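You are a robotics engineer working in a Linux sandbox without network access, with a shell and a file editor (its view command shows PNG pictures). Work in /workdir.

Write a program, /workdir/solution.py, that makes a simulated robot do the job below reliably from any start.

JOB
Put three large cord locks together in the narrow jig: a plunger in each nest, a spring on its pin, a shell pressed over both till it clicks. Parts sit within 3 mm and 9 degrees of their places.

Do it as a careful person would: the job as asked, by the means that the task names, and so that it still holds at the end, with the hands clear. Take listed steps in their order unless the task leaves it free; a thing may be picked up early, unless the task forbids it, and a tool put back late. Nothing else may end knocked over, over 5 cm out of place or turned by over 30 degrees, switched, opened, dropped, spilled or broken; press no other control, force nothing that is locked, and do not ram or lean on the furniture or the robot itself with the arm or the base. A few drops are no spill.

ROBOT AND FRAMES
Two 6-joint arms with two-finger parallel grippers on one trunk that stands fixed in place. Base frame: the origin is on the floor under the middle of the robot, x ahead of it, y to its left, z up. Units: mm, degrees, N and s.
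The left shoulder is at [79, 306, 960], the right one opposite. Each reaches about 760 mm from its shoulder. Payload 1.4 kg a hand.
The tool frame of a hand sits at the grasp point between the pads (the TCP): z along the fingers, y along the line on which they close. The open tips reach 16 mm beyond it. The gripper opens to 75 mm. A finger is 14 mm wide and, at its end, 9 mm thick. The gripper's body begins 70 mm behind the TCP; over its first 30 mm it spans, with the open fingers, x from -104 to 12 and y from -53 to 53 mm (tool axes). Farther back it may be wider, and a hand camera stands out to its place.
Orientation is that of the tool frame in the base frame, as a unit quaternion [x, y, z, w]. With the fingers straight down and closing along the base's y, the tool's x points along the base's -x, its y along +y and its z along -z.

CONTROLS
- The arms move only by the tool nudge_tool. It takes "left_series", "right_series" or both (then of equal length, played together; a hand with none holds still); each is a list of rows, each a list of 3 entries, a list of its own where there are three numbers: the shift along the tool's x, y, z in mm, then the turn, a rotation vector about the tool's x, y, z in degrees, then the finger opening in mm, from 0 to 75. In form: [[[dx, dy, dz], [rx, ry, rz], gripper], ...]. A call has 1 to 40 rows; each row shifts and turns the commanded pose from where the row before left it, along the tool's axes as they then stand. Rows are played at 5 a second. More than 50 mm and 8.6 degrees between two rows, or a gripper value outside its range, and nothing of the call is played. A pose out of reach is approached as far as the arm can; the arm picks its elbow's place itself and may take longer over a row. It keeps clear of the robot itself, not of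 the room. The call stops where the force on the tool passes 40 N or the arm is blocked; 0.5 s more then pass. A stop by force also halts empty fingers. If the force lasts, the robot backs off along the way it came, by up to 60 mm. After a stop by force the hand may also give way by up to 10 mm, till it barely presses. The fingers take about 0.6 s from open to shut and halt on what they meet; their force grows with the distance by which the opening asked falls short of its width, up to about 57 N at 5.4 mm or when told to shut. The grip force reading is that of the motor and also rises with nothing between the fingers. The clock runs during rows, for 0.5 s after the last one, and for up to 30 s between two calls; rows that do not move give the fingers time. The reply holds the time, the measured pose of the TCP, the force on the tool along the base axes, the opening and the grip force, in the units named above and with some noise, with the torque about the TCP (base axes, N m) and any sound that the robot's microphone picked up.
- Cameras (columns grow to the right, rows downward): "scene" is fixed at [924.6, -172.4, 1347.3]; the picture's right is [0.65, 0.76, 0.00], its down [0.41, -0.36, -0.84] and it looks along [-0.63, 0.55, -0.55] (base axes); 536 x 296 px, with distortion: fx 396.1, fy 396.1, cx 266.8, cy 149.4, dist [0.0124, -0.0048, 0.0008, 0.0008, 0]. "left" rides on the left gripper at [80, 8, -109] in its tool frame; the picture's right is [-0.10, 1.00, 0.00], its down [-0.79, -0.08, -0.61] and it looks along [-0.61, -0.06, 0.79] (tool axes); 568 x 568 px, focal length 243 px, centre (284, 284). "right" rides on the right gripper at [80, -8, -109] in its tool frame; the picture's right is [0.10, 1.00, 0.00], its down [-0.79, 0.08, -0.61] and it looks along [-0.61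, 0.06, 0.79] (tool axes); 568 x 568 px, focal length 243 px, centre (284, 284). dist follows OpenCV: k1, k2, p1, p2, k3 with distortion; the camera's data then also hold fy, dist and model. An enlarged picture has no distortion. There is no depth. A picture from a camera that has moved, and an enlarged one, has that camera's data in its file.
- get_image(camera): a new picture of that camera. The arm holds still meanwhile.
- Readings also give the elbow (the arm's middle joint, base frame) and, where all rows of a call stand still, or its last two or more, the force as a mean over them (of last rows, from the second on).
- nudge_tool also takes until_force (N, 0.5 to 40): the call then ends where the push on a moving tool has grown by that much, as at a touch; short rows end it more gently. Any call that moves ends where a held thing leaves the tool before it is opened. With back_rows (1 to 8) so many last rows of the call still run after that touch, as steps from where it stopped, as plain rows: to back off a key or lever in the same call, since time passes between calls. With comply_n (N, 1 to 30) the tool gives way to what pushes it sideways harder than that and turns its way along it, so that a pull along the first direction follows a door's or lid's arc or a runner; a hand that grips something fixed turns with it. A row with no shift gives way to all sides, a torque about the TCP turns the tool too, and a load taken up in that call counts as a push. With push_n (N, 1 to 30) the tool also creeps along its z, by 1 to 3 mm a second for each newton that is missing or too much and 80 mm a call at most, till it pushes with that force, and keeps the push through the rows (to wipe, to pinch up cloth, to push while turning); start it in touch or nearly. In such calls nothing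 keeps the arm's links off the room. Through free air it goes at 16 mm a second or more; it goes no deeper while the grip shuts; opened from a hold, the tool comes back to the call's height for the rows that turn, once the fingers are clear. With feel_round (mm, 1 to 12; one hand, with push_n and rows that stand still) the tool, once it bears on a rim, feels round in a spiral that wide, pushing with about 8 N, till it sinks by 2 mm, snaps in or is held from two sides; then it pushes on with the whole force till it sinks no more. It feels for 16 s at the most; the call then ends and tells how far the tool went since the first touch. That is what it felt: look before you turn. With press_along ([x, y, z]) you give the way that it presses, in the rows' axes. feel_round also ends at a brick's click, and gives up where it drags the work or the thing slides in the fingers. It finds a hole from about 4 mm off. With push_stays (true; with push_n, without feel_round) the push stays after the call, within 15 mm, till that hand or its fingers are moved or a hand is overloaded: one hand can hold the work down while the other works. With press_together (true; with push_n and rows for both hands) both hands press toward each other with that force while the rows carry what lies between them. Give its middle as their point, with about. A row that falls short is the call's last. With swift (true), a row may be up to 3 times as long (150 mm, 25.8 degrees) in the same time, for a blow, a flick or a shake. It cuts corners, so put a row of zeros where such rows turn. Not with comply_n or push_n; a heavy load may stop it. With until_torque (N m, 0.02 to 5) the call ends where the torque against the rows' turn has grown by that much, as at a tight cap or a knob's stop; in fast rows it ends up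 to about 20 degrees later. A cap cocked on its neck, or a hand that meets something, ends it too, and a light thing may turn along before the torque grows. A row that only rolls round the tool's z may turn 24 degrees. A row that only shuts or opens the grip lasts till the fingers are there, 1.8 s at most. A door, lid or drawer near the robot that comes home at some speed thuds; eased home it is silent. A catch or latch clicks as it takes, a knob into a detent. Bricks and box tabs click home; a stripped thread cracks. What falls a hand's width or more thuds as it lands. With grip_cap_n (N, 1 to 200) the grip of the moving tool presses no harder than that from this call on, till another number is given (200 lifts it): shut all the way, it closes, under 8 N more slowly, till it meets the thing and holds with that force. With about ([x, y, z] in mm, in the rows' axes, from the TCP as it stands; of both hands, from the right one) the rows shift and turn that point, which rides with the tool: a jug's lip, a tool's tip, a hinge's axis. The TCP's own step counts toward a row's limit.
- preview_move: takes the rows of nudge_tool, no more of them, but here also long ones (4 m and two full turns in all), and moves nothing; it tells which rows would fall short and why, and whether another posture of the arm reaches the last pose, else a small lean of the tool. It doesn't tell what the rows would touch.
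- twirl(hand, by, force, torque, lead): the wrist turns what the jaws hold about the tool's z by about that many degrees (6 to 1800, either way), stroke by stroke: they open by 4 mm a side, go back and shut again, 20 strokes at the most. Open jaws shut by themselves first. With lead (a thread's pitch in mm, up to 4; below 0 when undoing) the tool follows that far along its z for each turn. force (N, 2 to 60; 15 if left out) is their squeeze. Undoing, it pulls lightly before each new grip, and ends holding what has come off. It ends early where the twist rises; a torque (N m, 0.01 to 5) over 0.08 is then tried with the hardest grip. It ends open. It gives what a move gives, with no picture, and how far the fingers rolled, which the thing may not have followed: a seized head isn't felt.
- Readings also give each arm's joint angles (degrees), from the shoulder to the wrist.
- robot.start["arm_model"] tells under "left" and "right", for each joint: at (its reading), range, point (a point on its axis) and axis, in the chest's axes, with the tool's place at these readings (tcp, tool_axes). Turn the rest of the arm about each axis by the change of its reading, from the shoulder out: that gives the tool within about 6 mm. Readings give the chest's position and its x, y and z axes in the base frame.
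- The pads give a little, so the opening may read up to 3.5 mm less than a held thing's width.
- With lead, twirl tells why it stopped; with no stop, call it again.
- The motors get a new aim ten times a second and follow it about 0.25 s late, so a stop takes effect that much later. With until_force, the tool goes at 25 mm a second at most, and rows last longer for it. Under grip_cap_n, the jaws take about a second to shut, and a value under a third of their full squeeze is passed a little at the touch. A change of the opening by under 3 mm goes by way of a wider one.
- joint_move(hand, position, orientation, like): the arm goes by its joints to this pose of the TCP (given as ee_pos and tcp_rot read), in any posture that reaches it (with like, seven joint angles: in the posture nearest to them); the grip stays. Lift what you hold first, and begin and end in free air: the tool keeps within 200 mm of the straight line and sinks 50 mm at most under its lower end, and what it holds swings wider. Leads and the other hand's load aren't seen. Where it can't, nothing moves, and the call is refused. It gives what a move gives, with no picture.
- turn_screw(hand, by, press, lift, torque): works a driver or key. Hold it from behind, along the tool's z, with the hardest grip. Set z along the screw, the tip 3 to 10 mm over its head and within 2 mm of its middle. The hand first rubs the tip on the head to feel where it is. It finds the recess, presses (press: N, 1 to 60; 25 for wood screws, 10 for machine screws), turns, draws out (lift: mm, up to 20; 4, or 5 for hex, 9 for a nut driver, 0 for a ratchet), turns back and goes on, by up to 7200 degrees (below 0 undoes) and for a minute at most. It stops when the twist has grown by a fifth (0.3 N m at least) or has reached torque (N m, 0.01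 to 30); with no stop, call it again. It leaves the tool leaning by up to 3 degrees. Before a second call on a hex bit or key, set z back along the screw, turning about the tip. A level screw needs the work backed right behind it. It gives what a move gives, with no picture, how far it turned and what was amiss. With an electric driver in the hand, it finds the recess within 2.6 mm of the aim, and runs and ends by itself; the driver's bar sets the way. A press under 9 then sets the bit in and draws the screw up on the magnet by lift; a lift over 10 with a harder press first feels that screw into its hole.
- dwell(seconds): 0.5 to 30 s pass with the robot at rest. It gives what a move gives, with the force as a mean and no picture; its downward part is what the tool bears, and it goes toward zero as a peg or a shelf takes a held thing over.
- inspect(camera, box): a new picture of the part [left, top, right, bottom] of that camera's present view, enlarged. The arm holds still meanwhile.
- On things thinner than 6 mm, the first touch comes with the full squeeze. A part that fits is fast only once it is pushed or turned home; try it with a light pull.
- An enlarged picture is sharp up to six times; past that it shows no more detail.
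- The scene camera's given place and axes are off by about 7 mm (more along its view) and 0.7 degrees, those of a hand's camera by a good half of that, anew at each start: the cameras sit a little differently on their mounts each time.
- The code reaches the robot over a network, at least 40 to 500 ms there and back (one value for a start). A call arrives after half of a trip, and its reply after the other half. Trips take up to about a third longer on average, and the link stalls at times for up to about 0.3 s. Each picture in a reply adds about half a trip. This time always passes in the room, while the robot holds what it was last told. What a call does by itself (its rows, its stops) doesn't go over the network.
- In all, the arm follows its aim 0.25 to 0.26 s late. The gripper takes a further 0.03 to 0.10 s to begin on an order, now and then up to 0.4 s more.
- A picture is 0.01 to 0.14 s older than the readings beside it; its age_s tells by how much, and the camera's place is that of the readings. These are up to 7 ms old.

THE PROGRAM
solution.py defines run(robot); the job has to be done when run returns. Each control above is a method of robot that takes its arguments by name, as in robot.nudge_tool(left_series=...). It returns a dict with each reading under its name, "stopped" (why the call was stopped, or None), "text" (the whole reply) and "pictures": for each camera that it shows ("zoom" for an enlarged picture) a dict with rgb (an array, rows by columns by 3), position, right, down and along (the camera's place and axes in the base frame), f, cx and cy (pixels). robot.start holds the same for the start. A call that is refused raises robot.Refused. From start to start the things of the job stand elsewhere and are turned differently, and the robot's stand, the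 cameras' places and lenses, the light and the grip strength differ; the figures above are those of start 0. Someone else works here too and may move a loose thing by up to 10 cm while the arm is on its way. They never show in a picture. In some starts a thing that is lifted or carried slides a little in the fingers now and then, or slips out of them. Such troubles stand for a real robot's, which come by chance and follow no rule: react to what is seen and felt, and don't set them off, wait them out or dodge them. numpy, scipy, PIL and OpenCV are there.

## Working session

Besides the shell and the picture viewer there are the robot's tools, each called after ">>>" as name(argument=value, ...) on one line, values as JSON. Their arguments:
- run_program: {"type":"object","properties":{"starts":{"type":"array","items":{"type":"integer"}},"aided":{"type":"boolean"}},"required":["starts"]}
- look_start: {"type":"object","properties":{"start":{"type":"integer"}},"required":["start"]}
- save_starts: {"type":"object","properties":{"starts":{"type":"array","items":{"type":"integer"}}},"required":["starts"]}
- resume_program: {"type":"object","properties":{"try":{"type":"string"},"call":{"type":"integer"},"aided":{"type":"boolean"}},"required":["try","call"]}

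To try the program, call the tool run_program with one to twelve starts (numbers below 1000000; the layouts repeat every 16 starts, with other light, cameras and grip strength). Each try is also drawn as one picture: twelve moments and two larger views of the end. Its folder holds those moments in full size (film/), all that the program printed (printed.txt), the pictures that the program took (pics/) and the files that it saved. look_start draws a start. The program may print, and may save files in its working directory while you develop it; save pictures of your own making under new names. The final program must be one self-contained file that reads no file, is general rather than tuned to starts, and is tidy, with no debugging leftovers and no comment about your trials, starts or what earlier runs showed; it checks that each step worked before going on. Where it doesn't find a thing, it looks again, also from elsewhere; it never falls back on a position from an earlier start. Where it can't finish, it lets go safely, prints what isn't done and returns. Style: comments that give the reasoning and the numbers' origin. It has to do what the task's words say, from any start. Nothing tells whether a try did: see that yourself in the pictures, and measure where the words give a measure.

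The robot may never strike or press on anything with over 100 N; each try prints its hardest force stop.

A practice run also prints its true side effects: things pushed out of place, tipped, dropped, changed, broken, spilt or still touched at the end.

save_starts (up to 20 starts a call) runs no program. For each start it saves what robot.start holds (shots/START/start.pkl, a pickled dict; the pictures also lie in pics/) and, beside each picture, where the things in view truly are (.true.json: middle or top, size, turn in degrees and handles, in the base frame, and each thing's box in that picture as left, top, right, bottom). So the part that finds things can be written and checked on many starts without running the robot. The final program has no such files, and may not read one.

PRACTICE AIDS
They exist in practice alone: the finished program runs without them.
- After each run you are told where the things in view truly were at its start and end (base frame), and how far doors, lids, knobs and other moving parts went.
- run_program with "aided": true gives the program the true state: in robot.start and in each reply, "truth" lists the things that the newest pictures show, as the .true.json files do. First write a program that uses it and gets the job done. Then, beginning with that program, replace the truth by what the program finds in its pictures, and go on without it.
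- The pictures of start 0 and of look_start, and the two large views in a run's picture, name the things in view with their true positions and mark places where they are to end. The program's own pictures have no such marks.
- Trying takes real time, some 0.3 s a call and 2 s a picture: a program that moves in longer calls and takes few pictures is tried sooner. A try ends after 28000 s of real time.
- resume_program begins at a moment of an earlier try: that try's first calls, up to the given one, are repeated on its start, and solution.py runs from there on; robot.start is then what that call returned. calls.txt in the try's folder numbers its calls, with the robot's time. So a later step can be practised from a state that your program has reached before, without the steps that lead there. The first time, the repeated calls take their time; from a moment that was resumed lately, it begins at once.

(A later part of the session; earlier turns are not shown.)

```bash
cd /workdir/dev; cat p91_bench.py
```

```text
# ----------------------------------------------------------------------------
# The robot's picture of its work place. All poses are reckoned from the jig's.
# ----------------------------------------------------------------------------
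NESTS = range(3)


def miss(goal, actual, point=(0, 0, 0)):
    """How far a point (mm) and the turn (degrees) are off, in the goal's axes."""
    D = inv(goal) @ actual
    return np.r_[apply(D, point) - point, rotvec(D[:3, :3]) / DEG]


class Bench:
    def __init__(self, robot):
        self.arms = [Arm(robot, hand) for hand in ('left', 'right')]
        self.scene = Camera(robot, 'scene', Node(View(robot.start['pictures']['scene']).read))
        self.furniture = [Node(np.eye(4), block(*b)) for b in (CROSS_BAR, MAST)]
        self.blockers = self.furniture + [n for arm in self.arms for n in (arm.body, arm.limbs)]
        for camera in (self.scene, *(arm.camera for arm in self.arms)):
            camera.blockers = camera.whole.blockers = self.blockers
        self.jig = self.board = self.leaflet = None
        self.parts = []
        self.ghosts = []                      # parts that a closer look did not bear out
        self.unsure = set()                   # nests whose content is in doubt
        self.stale = True                     # something loose may lie elsewhere by now

    def survey(self):
        """Set up the cameras and find the jig, the board and the leaflet."""
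        for arm in self.arms:
            arm.calibrate()
            self.turn_aside(arm)
        if not any(self.find_jig(view, span) for view, span in self.overviews()):
            raise Mishap('the jig was not found')
        self.anchor()
        # The leaflet stands somewhere behind the jig, facing it.
        self.leaflet = Node(self.jig.T @ shift(0, 190, 0), LEAFLET)
        found = [Node(self.jig.T, block(*SIDEBOARD)), Node(self.jig.T @ NEXT_LEAFLET, LEAFLET), self.leaflet]
        self.furniture += found
        self.blockers += found
        slide_fit(self.scene.look(), self.leaflet, 90, 24, self.things)
        self.leaflet.reset(self.leaflet.T, None)

    @staticmethod
    def turn_aside(arm, share=1.0):
        """Swing the drawn-in arm outward, or a share of that way: this is safe before the room is known."""
        arm.follow(joint_line(arm.chain, arm.q, PARKED[arm.hand] * [share, 1, 1, 1, 1, 1], 35))

    def overviews(self):
        """Wide pictures, one after the other, each with how many mm a place in it may be off."""
        yield self.scene.look(), 30
        for arm in self.arms:
            self.turn_aside(arm, -0.2)
            view = arm.look()
            self.turn_aside(arm)
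            yield view, 90

    def find_jig(self, overview, span):
        """The brown board stands out best. The jig is about 138 mm behind it."""
        green, brown, _ = colours(overview.rgb)
        for guess in slab_guesses(overview, brown, green, TABLE + BOARD_TOP, (110, 64), 3):
            view, found = self.scene.look(guess[:3, 3] + TABLE * Z, 140 + span), []
            for turn in HALF_TURN:
                board = Node(shift(0, 0, TABLE) @ guess @ pose(turn), BOARD)
                support = slide_fit(view, board, span, 8)
                jig = Node(board.T @ shift(0, 138, 0), JIG_PLAIN)
                found.append((support + slide_fit(view, jig, 1.5 * span, 10, [board]), board, jig))
            support, board, jig = max(found, key=lambda f: f[0])
            if support > 1.3:
                self.board, self.jig = board, jig
                return True
        return False

    def anchor(self):
        """Settle the scene camera, the jig and the board together; from then on they are given."""
        cam, jig, board = self.scene.node, self.jig, self.board
        cam.reset(cam.local, spread(8, 0.8))
        jig.shape = JIG
        views = [self.scene.look(T[:3, 3], 70) for T in (jig.T, board.T)]
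        pairs = [(v, b) for v in views for b in (board, jig)]
        fit(pairs, blurs=(4, 3, 2, 1))
        jig.reset(jig.local, None)
        fit(pairs, blurs=(2, 1))
        for node in (cam, board):
            node.reset(node.local, None)

    def track(self):
        """Follow the board and the leaflet: they stand loose, so they may be moved or pushed."""
        whole, close = self.scene.look(), self.scene.look(self.board.T[:3, 3], 130)
        for view, thing, span, usual in ((whole, self.leaflet, 125, 0.55), (whole, self.board, 125, 0.55),
                                         (close, self.board, 6, 1.0)):
            probe, T = Probe(view, thing, self.things, 4, 4.0), thing.T
            if probe.n > 0.3 * probe.whole and probe.support() < usual:
                if slide_fit(view, thing, span, span / 4, self.things) > max(probe.support() + 0.1, 0.7):
                    self.stale |= norm(gap(thing.T, T)[:3]) > 6
                    T = thing.T
                thing.reset(T, None)

    # --- What is where ------------------------------------------------------
    @property
    def things(self):
        return [self.jig, self.board, *self.parts]

    def loose(self, kind):
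        return [p for p in self.parts if p.kind is kind and p.nest is None]

    def seated(self, kind, nest):
        return next((p for p in self.parts if p.kind is kind and p.nest == nest), None)

    def seat(self, kind, nest):
        """Where a part belongs: the spring and the shell go by the plunger, which has a little play."""
        plunger = None if kind is PLUNGER else self.seated(PLUNGER, nest)
        if plunger:
            return plunger.T @ shift(0, 0, kind.seat - PLUNGER.seat)
        return self.jig.T @ shift((nest - 1) * NEST_PITCH, 0, kind.seat)

    def nests_near(self, point, margin):
        x, y, _ = apply(inv(self.jig.T), point)
        return {n for n in NESTS if max(abs(x - (n - 1) * NEST_PITCH) - MOUTH[0], abs(y) - MOUTH[1]) < margin}

    def levels(self, point, margin):
        """The heights of the surfaces that lie within a margin of being under a point."""
        found, covered = [], False
        for thing, half, top in ((self.board, (110, 64), BOARD_TOP), (self.jig, (105, 26), NEST_FLOOR)):
            beyond = (np.abs(apply(inv(thing.T), point)[:2]) - half).max()
            found += [TABLE + top] * bool(beyond < margin)
            covered |= beyond < -margin
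        return found + [TABLE] * (not covered)

    def allowed(self, points):
        """Where on the table a part of this job may lie."""
        return ((outside(prism(self.jig.T, *WORK, (0, 99)), points) < 0)
                & (outside(leaflet_prism(self.leaflet.T, 8), points * [1, 1, 0] + TABLE * Z) > 0))

    def space(self, without=(), nest=None, extra=()):
        """The obstacles. Fingertips may come as close to the parts in `nest` as to the jig."""
        J, B = self.jig.T, self.board.T
        parts = [p for p in self.parts if p not in without and p.parent is None] + list(extra)
        floors = [prism(J, *MAT, (0, 0)), prism(B, (-110, 110), (-64, 64), (0, BOARD_TOP)),
                  prism(J, (-105, 105), (-26, 26), (0, NEST_FLOOR)), prism(J, (-128, 128), (-12, 12), (0, 6))]
        floors += [prism(J, (x - 19.7, x + 19.7), (-7.2, 7.2), (0, NEST_RIM)) for x in NEST_PITCH * np.arange(-1, 2)]
        floors += [prism_round(p) for p in parts if nest is not None and p.nest == nest]
        others = [prism_round(p) for p in parts if nest is None or p.nest != nest]
        others += [prism(B, *holder) for holder in BOARD_HOLDERS]
        # What was not measured closely gets a margin.
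        others += [leaflet_prism(self.leaflet.T, 12), leaflet_prism(J @ NEXT_LEAFLET, 12), prism(J, *SIDEBOARD, 15),
                   prism(J, *NEXT_PLACE, 5), prism(np.eye(4), *CROSS_BAR, 10)]
        return Space(floors, others)

    def spots(self, step, inset):
        return apply(self.jig.T, grid(*[np.arange(low + inset, high - inset, step) for low, high in WORK], [1.0]))

    def free_spots(self):
        """A dozen places on the mat, well apart, where a part can be set down in the scene camera's sight."""
        spots = self.spots(15, 50)
        room = self.space().gaps(spots)[:, 1:].min(1)
        seen = self.scene.whole.inside(self.scene.whole.project(spots), 12) & ~hidden(
            spots, self.scene.node.T[:3, 3], [self.jig, self.board, *self.furniture])
        merit = np.minimum(room, 90) - 30 * ~seen - 0.05 * np.linalg.norm(spots - self.jig.T[:3, 3], axis=1)
        spots, merit = spots[room > 33], merit[room > 33]
        return [spots[k] - Z for k in peaks(spots, merit, 70, 12)]

    # --- Getting about ------------------------------------------------------
    def park(self, but=None):
        for arm in self.arms:
            if arm is not but and np.abs(arm.q - PARKED[arm.hand]).max() > 5 * DEG:
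                self.drive(arm, PARKED[arm.hand])

    def travel(self, arm, q):
        """Go to joint readings, with the other arm out of the way."""
        self.park(but=arm)
        self.drive(arm, q)

    def drive(self, arm, q):
        # A part may stand anywhere unseen: on the board it is 37 mm high.
        space = Space([], [*self.space().planes, prism(self.jig.T, *MAT, (0, 33))])
        path = route(arm, q, space, next((p for p in self.parts if p.parent is arm.tool), None))
        if path is None:
            raise Mishap(f'no clear way was found for the {arm.hand} arm')
        arm.follow(path)
        if norm(gap(arm.chain.forward(q), arm.read)[:3]) > 20:
            raise Mishap(f'the {arm.hand} arm did not get there')

    def vantage(self, target, arms, merit):
        """Bring a hand's camera to where it looks down on a point past its fingers. merit(eye) rates a place."""
        options, space = [], self.space()
        for arm in arms:
            toward = heading(arm.chain.points[0] - target)
            views = grid([230, 290, 370, 470, 580], [28, 40, 52], [-70, -45, -20, 0, 20, 45, 70])
            tools = []
            for far, slant, side in views:
                R = rot(Z * (toward + side * DEG)) @ rot(Y * slant * DEG)
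                tool = R @ rot(X * np.pi) @ rot(Y * 12 * DEG)
                tools.append(pose(tool, target + far * R[:, 2] - tool @ arm.given_mount[:3, 3]))
            q, room = arm.chain.inverse(np.array(tools))
            clear = np.minimum(space.hand(np.array(tools), hand_balls(60), 40).min(0), space.links(arm.chain, q))
            for k in np.nonzero((room > 6 * DEG) & (q[:, 2] > 40 * DEG) & (clear > 35))[0]:
                eye = apply(tools[k], arm.given_mount[:3, 3])
                # A place that this arm has looked from before has less to add.
                used = sum(np.abs(q[k] - before).max() < 8 * DEG for before in arm.lookouts)
                options.append((merit(eye) - views[k] @ [1 / 300, 0, 0] - abs(views[k, 2]) / 400 - 0.3 * used
                                - 0.2 * (not arm.error.places), arm, q[k]))
        if not options:
            raise Mishap('no place was found to look from')
        _, arm, q = max(options, key=lambda o: o[0])
        arm.lookouts.append(q)
        self.travel(arm, q)
        self.fix(arm)
        return arm

    def fix(self, arm):
        """Find the hand's true pose from a whole picture of the jig and the board."""
        view = arm.look()
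        restore = remember([arm.tool])
        # Before the first fix the readings may be 6 degrees off, later under 2.
        support = register(view, arm.tool, [self.jig, self.board], 2 if arm.error.places else 7, self.parts,
                           1 if arm.error.places else 3)
        if support < 0.72:
            restore()
        arm.sync()
        return support

    def introduce(self, arm):
        """An arm does no fine work before its readings have been checked against the jig."""
        for x in (0, 80, -80):
            if not arm.error.places:
                self.vantage(apply(self.jig.T, [x, -70, 0]), [arm], lambda eye: 0.0)
        if not arm.error.places:
            raise Mishap(f'the {arm.hand} hand did not find the jig')

    # --- Taking stock -------------------------------------------------------
    def complete(self):
        return all(sum(p.kind is kind and p.doubt < 5 for p in self.parts) >= len(NESTS) for kind in KINDS)

    def note(self, view):
        """Forget the loose parts that a view shows to be gone, and add those that are new in it."""
        for part in [p for p in self.parts if p.parent is None and (p.nest is None or p.kind is not SPRING)]:
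            trial = Part(part.kind, part.T, spread(1, 2))
            others = [t for t in self.things if t is not part]
            fit([(view.frozen(), trial)], others, (3, 2, 1), 3.0)
            share = judge(view, trial, others)[0]
            if share is not None and share < 0.55:
                if part.nest is None:
                    self.parts.remove(part)
                elif not self.seated(SHELL, part.nest) or part.kind is SHELL:
                    self.unsure.add(part.nest)
        for part in find_parts(view, self.allowed, self.levels, self.parts, [self.jig, self.board]):
            part.doubt += 5 * sum(g.kind is part.kind and norm(g.T[:3, 3] - part.T[:3, 3]) < 6 for g in self.ghosts)
            nests = self.nests_near(part.T[:3, 3], 2)
            self.unsure |= nests
            self.parts += [] if nests else [part]
        for kind in KINDS:
            ranked = sorted((p for p in self.parts if p.kind is kind), key=lambda p: p.doubt)
            self.parts = [p for p in self.parts if p not in ranked[len(NESTS):] or p.doubt < 1.5]

    def review(self, looks):
        """Find the loose parts with the scene camera and then, while some are missing, with the hands."""
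        self.park()
        self.track()
        spots = self.spots(10, 0)
        spots = spots[self.allowed(spots)]
        spots[:, 2] = [self.levels(s, 0)[0] + 4 for s in spots]

        def shown(view):
            return view.inside(view.project(spots)) & ~view.blocked(spots, self.things)

        seen = shown(self.scene.whole)
        self.note(self.scene.scan(np.r_[spots[seen], spots[seen] + 30 * Z], 3.0))
        self.stale = False
        # A spring is easily missed against the jig and the board, and most parts lie near them.
        nearness = np.exp(-(np.linalg.norm(spots - apply(self.jig.T, [0, -60, 0]), axis=1) / 220) ** 2)
        chance = nearness * np.where(seen, 0.04 + 0.2 * (self.space().gaps(spots)[:, 1:3].min(1) < 20), 1)
        close = np.linalg.norm(spots[:, None] - spots[None, ::3], axis=2) < 100
        for _ in range(looks):
            if self.complete() or self.unsure:
                return
            k = (chance @ close).argmax()
            near = close[:, k]
            arm = self.vantage(spots[::3][k], self.arms, lambda eye: 3 * np.average(
                ~hidden(spots[near], eye, [*self.things, self.leaflet]), weights=chance[near]))
            if arm.error.places:
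                whole = arm.camera.whole
                view = arm.camera.scan(spots[near & whole.inside(whole.project(spots))], 3.2)
                self.note(view)
                chance[shown(view)] *= 0.15
                chance[near] *= 0.4
            self.introduce(arm)

    def examine(self, nest, arm=None):
        """See what a nest holds, and whether that sits right: from where an arm is, or from a good place."""
        middle = self.jig.T @ [(nest - 1) * NEST_PITCH, 0, SPRING.seat, 1]
        middle, before = middle[:3], {kind: self.seated(kind, nest) for kind in KINDS}
        others = [t for t in self.things if t not in before.values()]
        if arm is None:
            # Heights show best from low down and across the jig.
            arm = self.vantage(middle, self.arms, lambda eye: abs(unit(eye - middle) @ self.jig.T[:3, 1])
                               - 3 * hidden(middle[None], eye, [*others, self.leaflet])[0])
        own, scene = views = arm.look(middle, 45), self.scene.look(middle, 40)
        sights = [(own, self.jig, 2), (scene, arm.body, 2)]
        if not observe(sights, self.things)[0]:
            raise Mishap(f'nest {nest + 1} was not seen clearly')
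        found = []
        for kind in (SHELL, PLUNGER):
            seat = self.jig.T @ shift((nest - 1) * NEST_PITCH, 0, kind.seat)
            share, T = seek_in_plane(views, kind, shift(0, 0, 4) @ seat, seat, 8, 24, others)
            if share > 0.66:
                found.append(Part(kind, T, spread(1, 2)))
                observe(sights + [(view, found[0], 0) for view in views], others)
                off = miss(seat, found[0].T)
                found[0].clicked = bool(before[kind] and before[kind].clicked)
                # Till it has clicked, the spring holds the shell 1.5 mm higher.
                found[0].home = off[2] < (0.75 if kind is SHELL and not found[0].clicked else 1.4) and norm(off[3:]) < 6
                break
        if found and found[0].kind is SHELL:
            # It hides the other two, which were checked as it came down.
            found += [before[k] for k in (PLUNGER, SPRING) if before[k]]
        elif found and found[0].home and spring_shows(own, found[0], others):
            found.append(Part(SPRING, found[0].T @ shift(0, 0, SPRING.seat - PLUNGER.seat), None))
            found[1].home = True
        for part in found:
            part.nest = nest
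        self.parts = others[2:] + found
        self.unsure.discard(nest)
        self.stale |= any(part and not self.seated(kind, nest) for kind, part in before.items())
```

```bash
cd /workdir/dev; cat p92_job.py; cat x_exp.py e20.py x_rec.py
```

```text
# ----------------------------------------------------------------------------
# Taking and placing.
# ----------------------------------------------------------------------------
# Where a part pauses on its way down: mm over its place, and how far its lower end may be off there
# (x, y, z in mm, then degrees). Just before it enters, the limits are about half of what the chamfers
# take up. Once it is in, only its height counts. No step is long enough to press hard if it is blocked.
ANY = np.inf
STAGES = {
    PLUNGER: [(10.0, (1.0, 0.7, 1.3, 2.0, 2.5, 2.0)), (1.0, (2.5, 2.5, 3.0, 8, 8, 8))],
    SPRING: [(12.3, (0.7, 0.7, 1.5, 4.0, 5.0, ANY)), (SPRING.drop, (2.0, 2.0, 2.0, 12, 12, ANY))],
    SHELL: [(27.4, (2.0, 0.6, 1.3, 2.0, 3.0, 2.0)), (18.4, (1.0, 0.6, 1.3, 2.0, 2.5, 1.5)),
            (11.5, (ANY, ANY, 2.0, ANY, ANY, ANY)), (4.0, (ANY, ANY, 3.0, ANY, ANY, ANY))],
}
# A shell clicks at 4 to 8 N.
PUSHES = 10, 16, 22


def lowest(T, shape):
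    return apply(T, shape.corners)[:, 2].min()


def highest(T, shape):
    return apply(T, shape.corners)[:, 2].max()


class Job:
    def __init__(self, robot):
        self.bench = Bench(robot)
        self.order = [(kind, nest) for nest in NESTS for kind in KINDS]
        self.setbacks = collections.Counter()    # by nest
        self.nest = self.planner = None       # of the present step
        self.arm = self.held = None           # the arm at work, and the part in its hand
        self.offers = 0                       # how often that part has been brought to its nest
        self.failed = []                      # grasps that came to nothing: the arm and the tool's pose

    # --- Guiding the hand by eye --------------------------------------------
    def watch(self, bodies, shaken=False):
        """Look with the hand's camera and the scene camera, and fit the hand and these bodies anew.

        Returns the hand's view. `shaken` allows for a carry since the last look.
        """
        bench, arm, held = self.bench, self.arm, self.held
        if held and arm.empty:
            raise Mishap(f'the {held.kind.name} is no longer in the hand')
        middle = np.mean([apply(arm.tool.T, FINGER_TIP * Z)] + [b.T[:3, 3] for b in bodies], 0)
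        own, scene = arm.look(middle, 45), bench.scene.look(middle, 40)
        for body in bodies:
            if body is held:
                # It may slide and turn between the pads, but hardly any other way.
                body.loosen(np.array([0.4, 0.03, 0.4]) * (1 + shaken), np.array([0.1, 1.5, 0.1]) * (1 + shaken))
            else:
                body.loosen([0.15, 0.15, 0.03], [0.3, 0.3, 0.01 if body.kind is SPRING else 0.5])
        seek = 2 + 2 * shaken
        sights = [(own, bench.jig, seek), (scene, arm.body, seek)]
        if not bench.nests_near(middle, 10):
            sights.insert(1, (own, bench.board, seek))
        sights += [(view, body, seek) for body in bodies for view in (scene, own)]
        seen = dict(zip(sights, observe(sights, bench.things)))
        if held and (seen[own, held, seek] or 0) < 0.7:
            share, T = seek_in_plane([own, scene], held.kind, held.T, arm.tool.T, 10, 48,
                                     [t for t in bench.things if t is not held])
            if share > max(seen[own, held, seek] or 0, 0.6):
                held.reset(inv(arm.tool.T) @ T, spread([1, 0.3, 1], [1, 3, 1]))
                seen = dict(zip(sights, observe([(view, body, 0) for view, body, _ in sights], bench.things)))
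        for body in bodies:
            results = [seen[view, body, seek] for view in (scene, own)]
            if not any(results) and (body is held or results != [None, None]):
                bench.unsure |= {body.nest} - {None}
                raise Mishap(f'the {body.kind.name} is not where it should be')
        return own

    def approach(self, goal, error, stages, look):
        """Come down in stages to goal(height), looking and correcting at each till error(height) is small."""
        stage, again = 0, [0] * len(stages)
        while stage < len(stages):
            height, limits = stages[stage]
            self.arm.descend(goal(height), touch=stage > 0)
            look(stage)
            # The joints' slack is of the order of the limits, so these widen a little with each try.
            if np.abs(error(height) / limits).max() < 1 + 0.1 * min(again[stage], 5):
                stage += 1
                continue
            again[stage] += 1
            if again[stage] > 7:
                raise Mishap('the hand did not get to its place')
            if stage and self.arm.tool.T[2, 3] - goal(height)[2, 3] > 2:
                stage -= 1                    # it has come to rest on something

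    def hover(self, tool, least):
        """Travel to at least so high over a pose, and as high as it takes to be 8 mm clear of all."""
        bench, arm = self.bench, self.arm
        tools = np.array([shift(0, 0, least + more) @ tool for more in range(0, 50, 5)])
        clear = bench.space().hand(tools, hand_balls(round(arm.opening))).min(0)
        goal = tools[np.where(arm.chain.inverse(tools)[1] > 2 * DEG, clear, -99).argmax()]
        way = gap(goal, arm.tool.T)
        if norm(way[:3]) > 8 or norm(way[3:]) > 8 * DEG:
            bench.travel(arm, arm.joints(goal))
            bench.fix(arm)

    # --- Taking ---------------------------------------------------------------
    def grudge(self, arm, part, tools):
        """Further costs for grasps: where one has failed, other parts and other grasps go first."""
        costs = np.zeros(len(tools))
        for other, T in self.failed:
            if norm(apply(T, FINGER_TIP * Z) - part.T[:3, 3]) < 25:
                costs += 1 + 3 * (other is arm) * ((tools[:, :3, :3] * T[:3, :3]).sum((1, 2)) > 1 + 2 * np.cos(20 * DEG))
        return costs

    def confirm(self, part):
        """Identify a loose part anew, from close by and from two sides."""
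        bench, arm = self.bench, self.arm
        bench.track()
        own, scene = views = arm.look(part.T[:3, 3], 55), bench.scene.look(part.T[:3, 3], 40)
        bench.parts.remove(part)
        observe([(own, bench.jig, 2), (own, bench.board, 2), (scene, arm.body, 3)], [*bench.things, part])
        arm.sync()
        found = identify(views, own.project(part.T[:3, 3]), [SPRING] if part.kind is SPRING else [PLUNGER, SHELL],
                         bench.levels, bench.things)
        if found is None:
            bench.ghosts.append(part)
            bench.stale = True
            raise Mishap(f'the {part.kind.name} does not lie where it was seen')
        bench.parts.append(found)
        observe([(view, found, 0) for view in views], bench.things)
        return found

    def reach_for(self, grasp):
        """Bring the open hand over a part. Returns how far the fingertips are to go below its top."""
        part, self.arm = grasp.part, grasp.arm
        self.bench.introduce(self.arm)
        tool = part.T @ grasp.grip
        space = self.bench.space(without=[part], nest=part.nest)
        for play in (6.0, 4.5, grasp.play):
            self.arm.opening = min(grasp.span + 2 * play, 75)
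            if (space.hand(tool[None], hand_balls(grasp.span, play))[:, 0]
                    >= np.minimum(space.hand(tool[None], hand_balls(grasp.span, grasp.play))[:, 0], 4) - 0.01).all():
                break
        depth = highest(part.T, part.shape) - lowest(tool, finger_shape(self.arm.opening)) + 1.5
        self.hover(tool, depth + 20)
        return depth

    def fetch(self, kind, nest):
        """Take up a part for this step: a loose one, or the one that does not sit right in the nest."""
        bench, part = self.bench, self.bench.seated(kind, nest)
        if not part and not any(p.doubt < 5 for p in bench.loose(kind)):
            bench.review(8)
            if bench.unsure:
                return
        parts = [part] if part else bench.loose(kind)
        if not parts:
            raise Mishap(f'no {kind.name} was found')
        self.planner = Planner(bench, kind, nest)
        grasp = self.planner.grasp(parts, self.grudge)
        if grasp is None:
            bench.stale = True
            raise Mishap(f'no way was found to take a {kind.name}')
        attempt = grasp.arm, grasp.part.T @ grasp.grip
        try:
            self.reach_for(grasp)
            if not part:
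                part = self.confirm(grasp.part)
                plan = self.planner.grasp([part], self.grudge) if part.kind is kind and not bench.stale else None
                if plan is None or plan.cost > grasp.cost + 2 + 8 * (len(parts) == 1):
                    return
                grasp = plan
            self.take(grasp)
        except Mishap:
            self.failed.append(attempt)
            bench.unsure |= {grasp.part.nest} - {None}
            raise

    def take(self, grasp):
        arm, part, kind = grasp.arm, grasp.part, grasp.part.kind
        depth = self.reach_for(grasp)

        def goal(height):
            return shift(0, 0, height) @ part.T @ grasp.grip

        # The pads have 10 mm to catch the part with; a spring is only 5 wide.
        slack, play = 1.0 if kind is SPRING else 1.5, (arm.opening - grasp.span) / 2
        self.approach(goal, lambda height: miss(goal(height), arm.tool.T, 12 * Z),
                      [(depth + 2, (2.5, max(play - 2, 0.8), 2.5, 4, 5, 4)), (0, (slack, 1.3, slack, 3, 4, 3))],
                      lambda stage: self.watch([part]))
        before = inv(arm.tool.T) @ part.T
        arm.grip(grasp.width - kind.squeeze)
        if arm.empty or arm.width > (grasp.span if grasp.rough else grasp.width) + 1.5:
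            raise Mishap(f'the grip is not as wide as the {kind.name}')
        # The pads centre the part and square it up.
        if arm.width < grasp.width + 1.5:
            across = before[:3, :3] @ grasp.axis
            before = pose(swing(across, Y * np.sign(across[1])) @ before[:3, :3], before[:3, 3])
        before[1, 3] = 0
        part.parent, self.held, self.offers = arm.tool, part, 0
        part.reset(before, spread([1.0, 0.2, 1.0], [1.0, 3.0, 1.0]) * (9 if grasp.rough else 1))
        if kind is SHELL and part.nest is not None and (
                part.clicked or miss(self.bench.seat(kind, part.nest), part.T)[2] < 4):
            self.press()
        else:
            part.nest, part.home = None, False
            arm.rise(depth + 12)
            self.watch([part], True)

    # --- Placing --------------------------------------------------------------
    def deliver(self):
        """Put the held part in its nest. If that cannot be done with this hold, set it down for another."""
        wanted = (self.held.kind, self.nest) in self.next_steps() and self.nest not in self.bench.unsure
        self.offers += 1
        if self.offers > 6:
            self.put_away()
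            return
        target, final = self.planner.target(self.arm, self.held, 0 if wanted and self.offers <= 3 else np.inf)
        if final:
            self.insert(target)
        else:
            self.set_down(target)

    def lower(self, place, stages, below=()):
        """Carry the held part to place(), a pose in level axes, and bring it down there in stages."""
        bench, part, hold = self.bench, self.held, self.held.local

        def goal(height):
            return shift(0, 0, height) @ place() @ inv(part.local)

        def error(height):
            T = shift(0, 0, height) @ place()
            level = pose(bench.jig.T[:3, :3], T[:3, 3])
            return miss(level, part.T @ inv(T) @ level, -part.kind.height(T[:3, :3]) * Z)

        def look(stage):
            view = self.watch([*below, part], stage is None)
            slip = miss(hold, part.local)
            if norm(slip[:3]) > 3 or norm(slip[3:]) > 7:
                raise Mishap(f'the {part.kind.name} has slid in the fingers')
            if part.kind is SHELL and below and not stage:
                if spring_shows(view, below[0], [t for t in bench.things if t is not below[0]]) is False:
                    bench.unsure.add(self.nest)
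                    raise Mishap('the spring is not on its pin')

        self.hover(goal(0), stages[0][0] + 14)
        look(None)
        self.approach(goal, error, stages, look)

    def insert(self, target):
        bench, part, kind, nest = self.bench, self.held, self.held.kind, self.nest
        twin = inv(bench.seat(kind, nest)) @ target
        self.lower(lambda: bench.seat(kind, nest) @ twin, STAGES[kind],
                   [] if kind is PLUNGER else [bench.seated(PLUNGER, nest)])
        part.nest = nest
        if kind is SHELL:
            self.press()
        else:
            self.let_go()
            bench.examine(nest, self.arm)

    def press(self):
        """Push the held shell down, harder step by step till it clicks, and let go."""
        arm, shell = self.arm, self.held
        arm.sounds.clear()
        arm.grip(0)
        arm.sink(max(miss(self.bench.seat(SHELL, shell.nest), shell.T)[2] - 1.5, 0))
        push = 0
        for harder in PUSHES:
            if not shell.clicked and arm.load < PUSHES[-1] or not push:
                arm.bear_down(push, harder)
                push = harder
                shell.clicked |= any(word in sound for sound in arm.sounds for word in ('snap', 'click'))
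        arm.bear_down(push, 0)
        self.let_go()
        self.bench.examine(shell.nest, arm)

    def set_down(self, target):
        part = self.held
        self.lower(lambda: target, [(5.0, (8, 8, 2.0, 3, 3, ANY))])
        self.arm.sink(lowest(part.T, part.shape) - TABLE - 0.3)
        self.let_go()
        self.confirm(part)

    def put_away(self):
        """Set down by touch what the hand holds, as it is, on the nearest free spot."""
        bench, arm = self.bench, self.arm
        base, tip = arm.chain.points[0], apply(arm.tool.T, FINGER_TIP * Z)
        tools = []
        for spot in bench.free_spots():
            turn = screw(Z, tip, heading(spot - base) - heading(tip - base))
            tools.append(shift(spot + 6 * Z - tip) @ turn @ arm.tool.T)
        tools = np.array(tools)
        costs = tool_costs(arm, tools, round(arm.width + 1), bench.space(), bench.scene.node.T[:3, 3], 1.0)
        self.hover(tools[costs.argmin()], 40)
        while arm.load < TOUCH and lowest(arm.tool.T, finger_shape(arm.width)) > TABLE + 4:
            arm.sink(2.5)
        self.let_go()
        bench.stale = True

    def let_go(self):
        arm, part = self.arm, self.held
        T = part.T
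        self.bench.unsure |= {part.nest} - {None}
        part.parent = self.held = None
        part.reset(T, spread(1, 3))
        arm.grip(arm.width + 9)
        arm.rise(highest(T, part.shape) - lowest(arm.tool.T, finger_shape(arm.width)) + 14)

    # --- The whole job --------------------------------------------------------
    def recover(self):
        """Get the hand into free air after a mishap, and find out whether it still holds its part."""
        bench, arm, part = self.bench, self.arm, self.held
        if arm is None:
            return
        if part and part.nest is not None:
            self.let_go()
        elif not part and not arm.empty:
            arm.grip(arm.width + 6)
        arm.rise(max(TABLE + 60 - lowest(arm.tool.T, finger_shape(arm.width)), 0) + 15 * (part is not None))
        if self.held and arm.empty:
            bench.parts.remove(part)
            bench.unsure |= bench.nests_near(part.T[:3, 3], 30)
            bench.stale, self.held = True, None
        elif self.held:
            self.offers += 1
            if self.offers <= 6:
                bench.fix(arm)
                self.watch([part], True)

    def undone(self):
        return [step for step in self.order if not (self.bench.seated(*step) and self.bench.seated(*step).home)]

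    def next_steps(self):
        """The first open step of each nest, in order. A nest that keeps giving trouble waits, then is given up."""
        firsts = {}
        for kind, nest in self.undone():
            firsts.setdefault(nest, (kind, nest))
        return sorted((step for step in firsts.values() if self.setbacks[step[1]] < 20),
                      key=lambda step: self.setbacks[step[1]] // 5)

    def advance(self):
        """Do the next thing that is due. Returns False if there is none."""
        bench = self.bench
        if bench.leaflet is None:
            if self.setbacks[None] >= 3:
                return False
            bench.survey()
            self.order = best_order(bench)
        elif self.held:
            self.deliver()
        elif bench.unsure:
            bench.examine(min(bench.unsure))
        elif bench.stale:
            bench.review(4)
        elif self.next_steps():
            kind, self.nest = self.next_steps()[0]
            self.fetch(kind, self.nest)
        else:
            return False
        return True

    def work(self):
        troubled = checked = False
        for _ in range(200):
            try:
                if troubled:
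                    self.recover()
                troubled = False
                if not self.advance():
                    if checked:
                        return
                    self.bench.stale = checked = True
            except Exception as trouble:
                print('Setback:', trouble)
                troubled = True
                self.setbacks[self.nest] += 1
                if sum(self.setbacks.values()) > 60:
                    return

    def finish(self):
        """Leave both hands empty and out of the way, and tell what is not done."""
        for step in (self.recover, lambda: self.held and self.put_away(), self.bench.park):
            try:
                step()
            except Exception as trouble:
                print('While clearing away:', trouble)
        for kind, nest in self.undone():
            print(f'Not done: the {kind.name} of nest {nest + 1}.')
        if not self.undone():
            print('All three cord locks are put together.')


def run(robot):
    job = Job(robot)
    job.work()
    job.finish()
def _wrap(owner, name, before=None, after=None):
    g = owner if isinstance(owner, dict) else None
    f = g[name] if g else getattr(owner, name)
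    def w(*a, **k):
        ctx = before(*a, **k) if before else None
        t0 = _time.process_time(); r = f(*a, **k)
        if after: after(r, ctx, _time.process_time() - t0, *a, **k)
        return r
    if g: g[name] = w
    else: setattr(owner, name, w)
_J = [None]
def _nm(b):
    B = _J[0].bench
    return b.kind.name[:2] if isinstance(b, Part) else 'jig' if b is B.jig else 'brd' if b is B.board else 'fng'
def _jig(T):
    return apply(inv(_J[0].bench.jig.T), T[:3, 3]).round(1)
def _part(p):
    return f'{p.kind.name} {_jig(p.T)} up {p.T[2, :3].round(1)} doubt {p.doubt:.1f} nest {p.nest} home {p.home}'
def _obs(r, ctx, t, sights, others=(), **k):
    bodies = list(dict.fromkeys(b for _, b, _ in sights)); views = list(dict.fromkeys(v for v, _, _ in sights))
    arm = _J[0].arm
    print('    obs', _R[0].n, ' '.join(_nm(b) + ('o' if v.size[1] > 400 else 's') + ('-' if x is None else f'{x * 100:.0f}') for (v, b, _), x in zip(sights, r)),
          *[f'| {_nm(b)} {showgap(b.local, b.prior)}' for b in bodies if isinstance(b, Part) and (norm(gap(b.local, b.prior)[:3]) > 0.8 or norm(gap(b.local, b.prior)[3:]) > 2 * DEG)],
          *[f'| tool {showgap(a.tool.T, a.tool.prior)}' for a in _J[0].bench.arms if norm(gap(a.tool.T, a.tool.prior)[:3]) > 1.5])
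    shot(_R[0].n, sorted(views, key=lambda v: -v.size[1]), bodies)
_wrap(globals(), 'observe', after=_obs)
_wrap(globals(), 'seek_in_plane', after=lambda r, c, t, views, kind, T, frame, *a: print('    seek', kind.name, round(r[0], 2), miss(pose(frame[:3, :3], T[:3, 3]), r[1] @ inv(T) @ pose(frame[:3, :3], T[:3, 3])).round(1), f'cpu {t:.1f}'))
def _spr(r, c, t, view, plunger, others):
    side = unit(np.cross(plunger.T[:3, 2], plunger.T[:3, 3] - view.cam.T[:3, 3])); axis = apply(plunger.T, np.linspace(15.45, 19.64, 9)[:, None] * Z)
    w = view.sample(view.wires(plunger.T).tone[..., 0], view.project(axis + np.array([-1.5, 0, 1.5, -7, -6, 6, 7])[:, None, None] * side)).mean(1) / 100
    print('    spring?', r, w.round(2))
_wrap(globals(), 'spring_shows', after=_spr)
_wrap(globals(), 'best_order', after=lambda r, c, t, b: print('order', [k.name[:2] + str(n) for k, n in r], f'cpu {t:.0f}'))
_wrap(Bench, 'fix', after=lambda r, c, t, s, arm: print('   fix', _R[0].n, arm.hand, round(r, 2)))
_wrap(Bench, 'survey', after=lambda r, c, t, s: print('survey', _R[0].n, s.jig.T[:3, 3].round(), 'board', _jig(s.board.T), 'leaflet', _jig(s.leaflet.T), f'cpu {t:.0f}'))
_wrap(Bench, 'track', lambda s: (s.board.T, s.leaflet.T), lambda r, c, t, s: [print('   MOVED', n, showgap(b.T, T)) for n, b, T in zip(('board', 'leaflet'), (s.board, s.leaflet), c) if not np.allclose(b.T, T)])
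def _note(r, old, t, s, view):
    print('  note', _R[0].n, f'cpu {t:.0f}', 'unsure', s.unsure)
    for p in old:
        if p not in s.parts: print('   gone', _part(p))
    for p in s.parts:
        if p not in old: print('   found', _part(p))
    cv2.imwrite(f'n{_R[0].n:04d}.jpg', draw(view, s.things)[..., ::-1])
_wrap(Bench, 'note', lambda s, v: list(s.parts), _note)
_wrap(Bench, 'review', lambda s, n: print(f'review t={_R[0].t:.0f}'))
_wrap(Bench, 'examine', after=lambda r, c, t, s, nest, arm=None: print('  examine', _R[0].n, nest, [(p.kind.name, p.home, p.clicked, str(miss(s.jig.T @ shift((nest - 1) * NEST_PITCH, 0, p.kind.seat), p.T)[:3].round(1))) for p in s.parts if p.nest == nest]))
def _gr(g, c, t, s, parts, grudge):
    if g is None: return print('  NO GRASP', s.last.min())
    T = g.part.T @ g.grip
    print(f'  grasp {g.arm.hand} cost {g.cost:.1f} (seat {s.last.min():.1f}) {_jig(g.part.T)} axis {g.axis.round(1)} tilt {np.arccos(-T[2, 2]) / DEG:.0f} rough {g.rough} cpu {t:.0f}')
_wrap(Planner, 'grasp', after=_gr)
_wrap(Planner, 'target', after=lambda r, c, t, s, arm, part, sc: print(f'  target t={_R[0].t:.0f} final {r[1]} {_jig(r[0])} up {r[0][2, :3].round(1)} tilt {np.arccos(-(r[0] @ inv(part.local))[2, 2]) / DEG:.0f} cpu {t:.0f}'))
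_wrap(Job, 'fetch', lambda s, kind, nest: print(f'FETCH {kind.name} {nest} t={_R[0].t:.0f} call {_R[0].n}'))
_wrap(Job, 'confirm', after=lambda r, c, t, s, part: print('  confirm', _R[0].n, _part(r), 'moved', gap(r.T, part.T)[:3].round(1)))
_wrap(Job, 'put_away', lambda s: print('  PUT AWAY'))
_wrap(Arm, 'grip', after=lambda r, c, t, s, o: print('   grip', _R[0].n, round(o, 1), s.width, s.sounds[-1] if s.sounds[-1] != 'None' else ''))
_wrap(Arm, 'bear_down', after=lambda r, c, t, s, a, b: print('   bear', _R[0].n, b, s.force, s.sounds[-1]))
_wrap(Arm, 'sink', after=lambda r, c, t, s, d: print('   sink', _R[0].n, round(d, 1), s.force, s.sounds[-1]))
_ap = Job.approach
def _approach(s, goal, error, stages, look):
    def err(h):
        e = error(h); print(f'   at {h:.1f} miss', e.round(1), 'F', s.arm.force, s.arm.sounds[-1] if s.arm.sounds[-1] != 'None' else ''); return e
    return _ap(s, goal, err, stages, look)
Job.approach = _approach
def begin(robot, old=None):
    _R[0] = Rec(robot, old); _J[0] = Job(_R[0]); return _J[0]
def run(robot, old=None):
    job = begin(robot, old); job.work(); job.finish()
    print('END', _R[0].n, _R[0].t); _b.print('calls', _R[0].n, 'time', _R[0].t, 'setbacks', dict(job.setbacks))


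# ---- development only: record and replay -----------------------------------
import pickle as _pk, os as _os, time as _time, traceback as _tb
class Rec:
    """Records all calls. With `old`, the first `upto` replies come from that log."""
    def __init__(s, robot, old=None, upto=None):
        s.r = robot; s.n = 0; s.old = []; s.live = robot is not None
        if old:
            f = open(old, 'rb'); s.start = _pk.load(f)
            try:
                while upto is None or len(s.old) < upto: s.old.append(_pk.load(f))
            except EOFError: pass
        else: s.start = robot.start
        s.Refused = robot.Refused if robot is not None else type('Refused', (Exception,), {})
        if s.live: s.f = open('rec.pkl', 'wb'); _pk.dump(dict(s.start), s.f)
        s.t = 0
    def __getattr__(s, name):
        def call(**k):
            if s.n < len(s.old):
                nm, ko, r = s.old[s.n]
                if nm != name or k.get('camera') != ko.get('camera') or set(k) != set(ko): raise SystemExit(f'replay diverged at {s.n + 1}: {name} {list(k)} {k.get("camera")} vs {nm} {list(ko)} {ko.get("camera")}')
                k = ko
            elif not s.live: raise SystemExit('end of log')
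            else: r = dict(getattr(s.r, name)(**k))
            s.n += 1; s.t = r.get('time', s.t); s.last = (name, k, r)
            if s.live: _pk.dump((name, k, r), s.f); s.f.flush()
            return r
        return call
def showgap(A, B):
    d = gap(A, B); return f'{d[:3].round(1)} {(d[3:] / DEG).round(1)}'
def draw(view, bodies, up=1, gamma=0.7, step=5, crop=None):
    im = (255 * (view.rgb / 255.) ** gamma).astype(np.uint8); im = cv2.resize(im, None, fx=up, fy=up, interpolation=cv2.INTER_CUBIC)
    for b in bodies:
        p = b.shape.probe(view, b, bodies, 4, step)
        if not p.n: continue
        s = p.pull(np.zeros(p.n), 1.0)[1]
        for (u, v), k in zip(getattr(p, 'marks', p.uv), np.resize(s, len(getattr(p, 'marks', p.uv)))):
            cv2.circle(im, (int(round(((u + .5) * up - .5) * 8)), int(round(((v + .5) * up - .5) * 8))), 6, (255, 255, 0) if k > .5 else (255, 0, 0), -1, cv2.LINE_AA, 3)
    if crop is not None: im = im[crop[1] * up:crop[3] * up, crop[0] * up:crop[2] * up]
    return im
np.set_printoptions(precision=2, suppress=True, linewidth=220)
import builtins as _b
_logf = []; _R = [None]
def print(*a, **k):
    if not _logf: _logf.append(open('log.txt', 'w'))
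    _b.print(*a, **k, file=_logf[0]); _logf[0].flush()
    if a and str(a[0]).startswith(('Setback', 'While', 'Not done', 'All three')):
        import sys; e = sys.exc_info()[1]
        if e is not None and not isinstance(e, Mishap): _b.print(_tb.format_exc(), file=_logf[0]); _b.print('BUG', _tb.format_exc()[-400:])
        _b.print(f'[{_R[0].n}]', *a)
    if _os.environ.get('ECHO'): _b.print(*a, **k)
def shot(n, views, bodies):
    ims = [draw(v, bodies, step=6) for v in views]; h = max(i.shape[0] for i in ims)
    ims = [cv2.resize(i[:, 120:416] if i.shape[0] < 400 else i, (h, h), interpolation=cv2.INTER_CUBIC) for i in ims]
    im = np.hstack(ims); cv2.putText(im, str(n), (4, 22), 0, .8, (255, 0, 255), 2)
    cv2.imwrite(f'w{n:04d}.jpg', im[..., ::-1])
```

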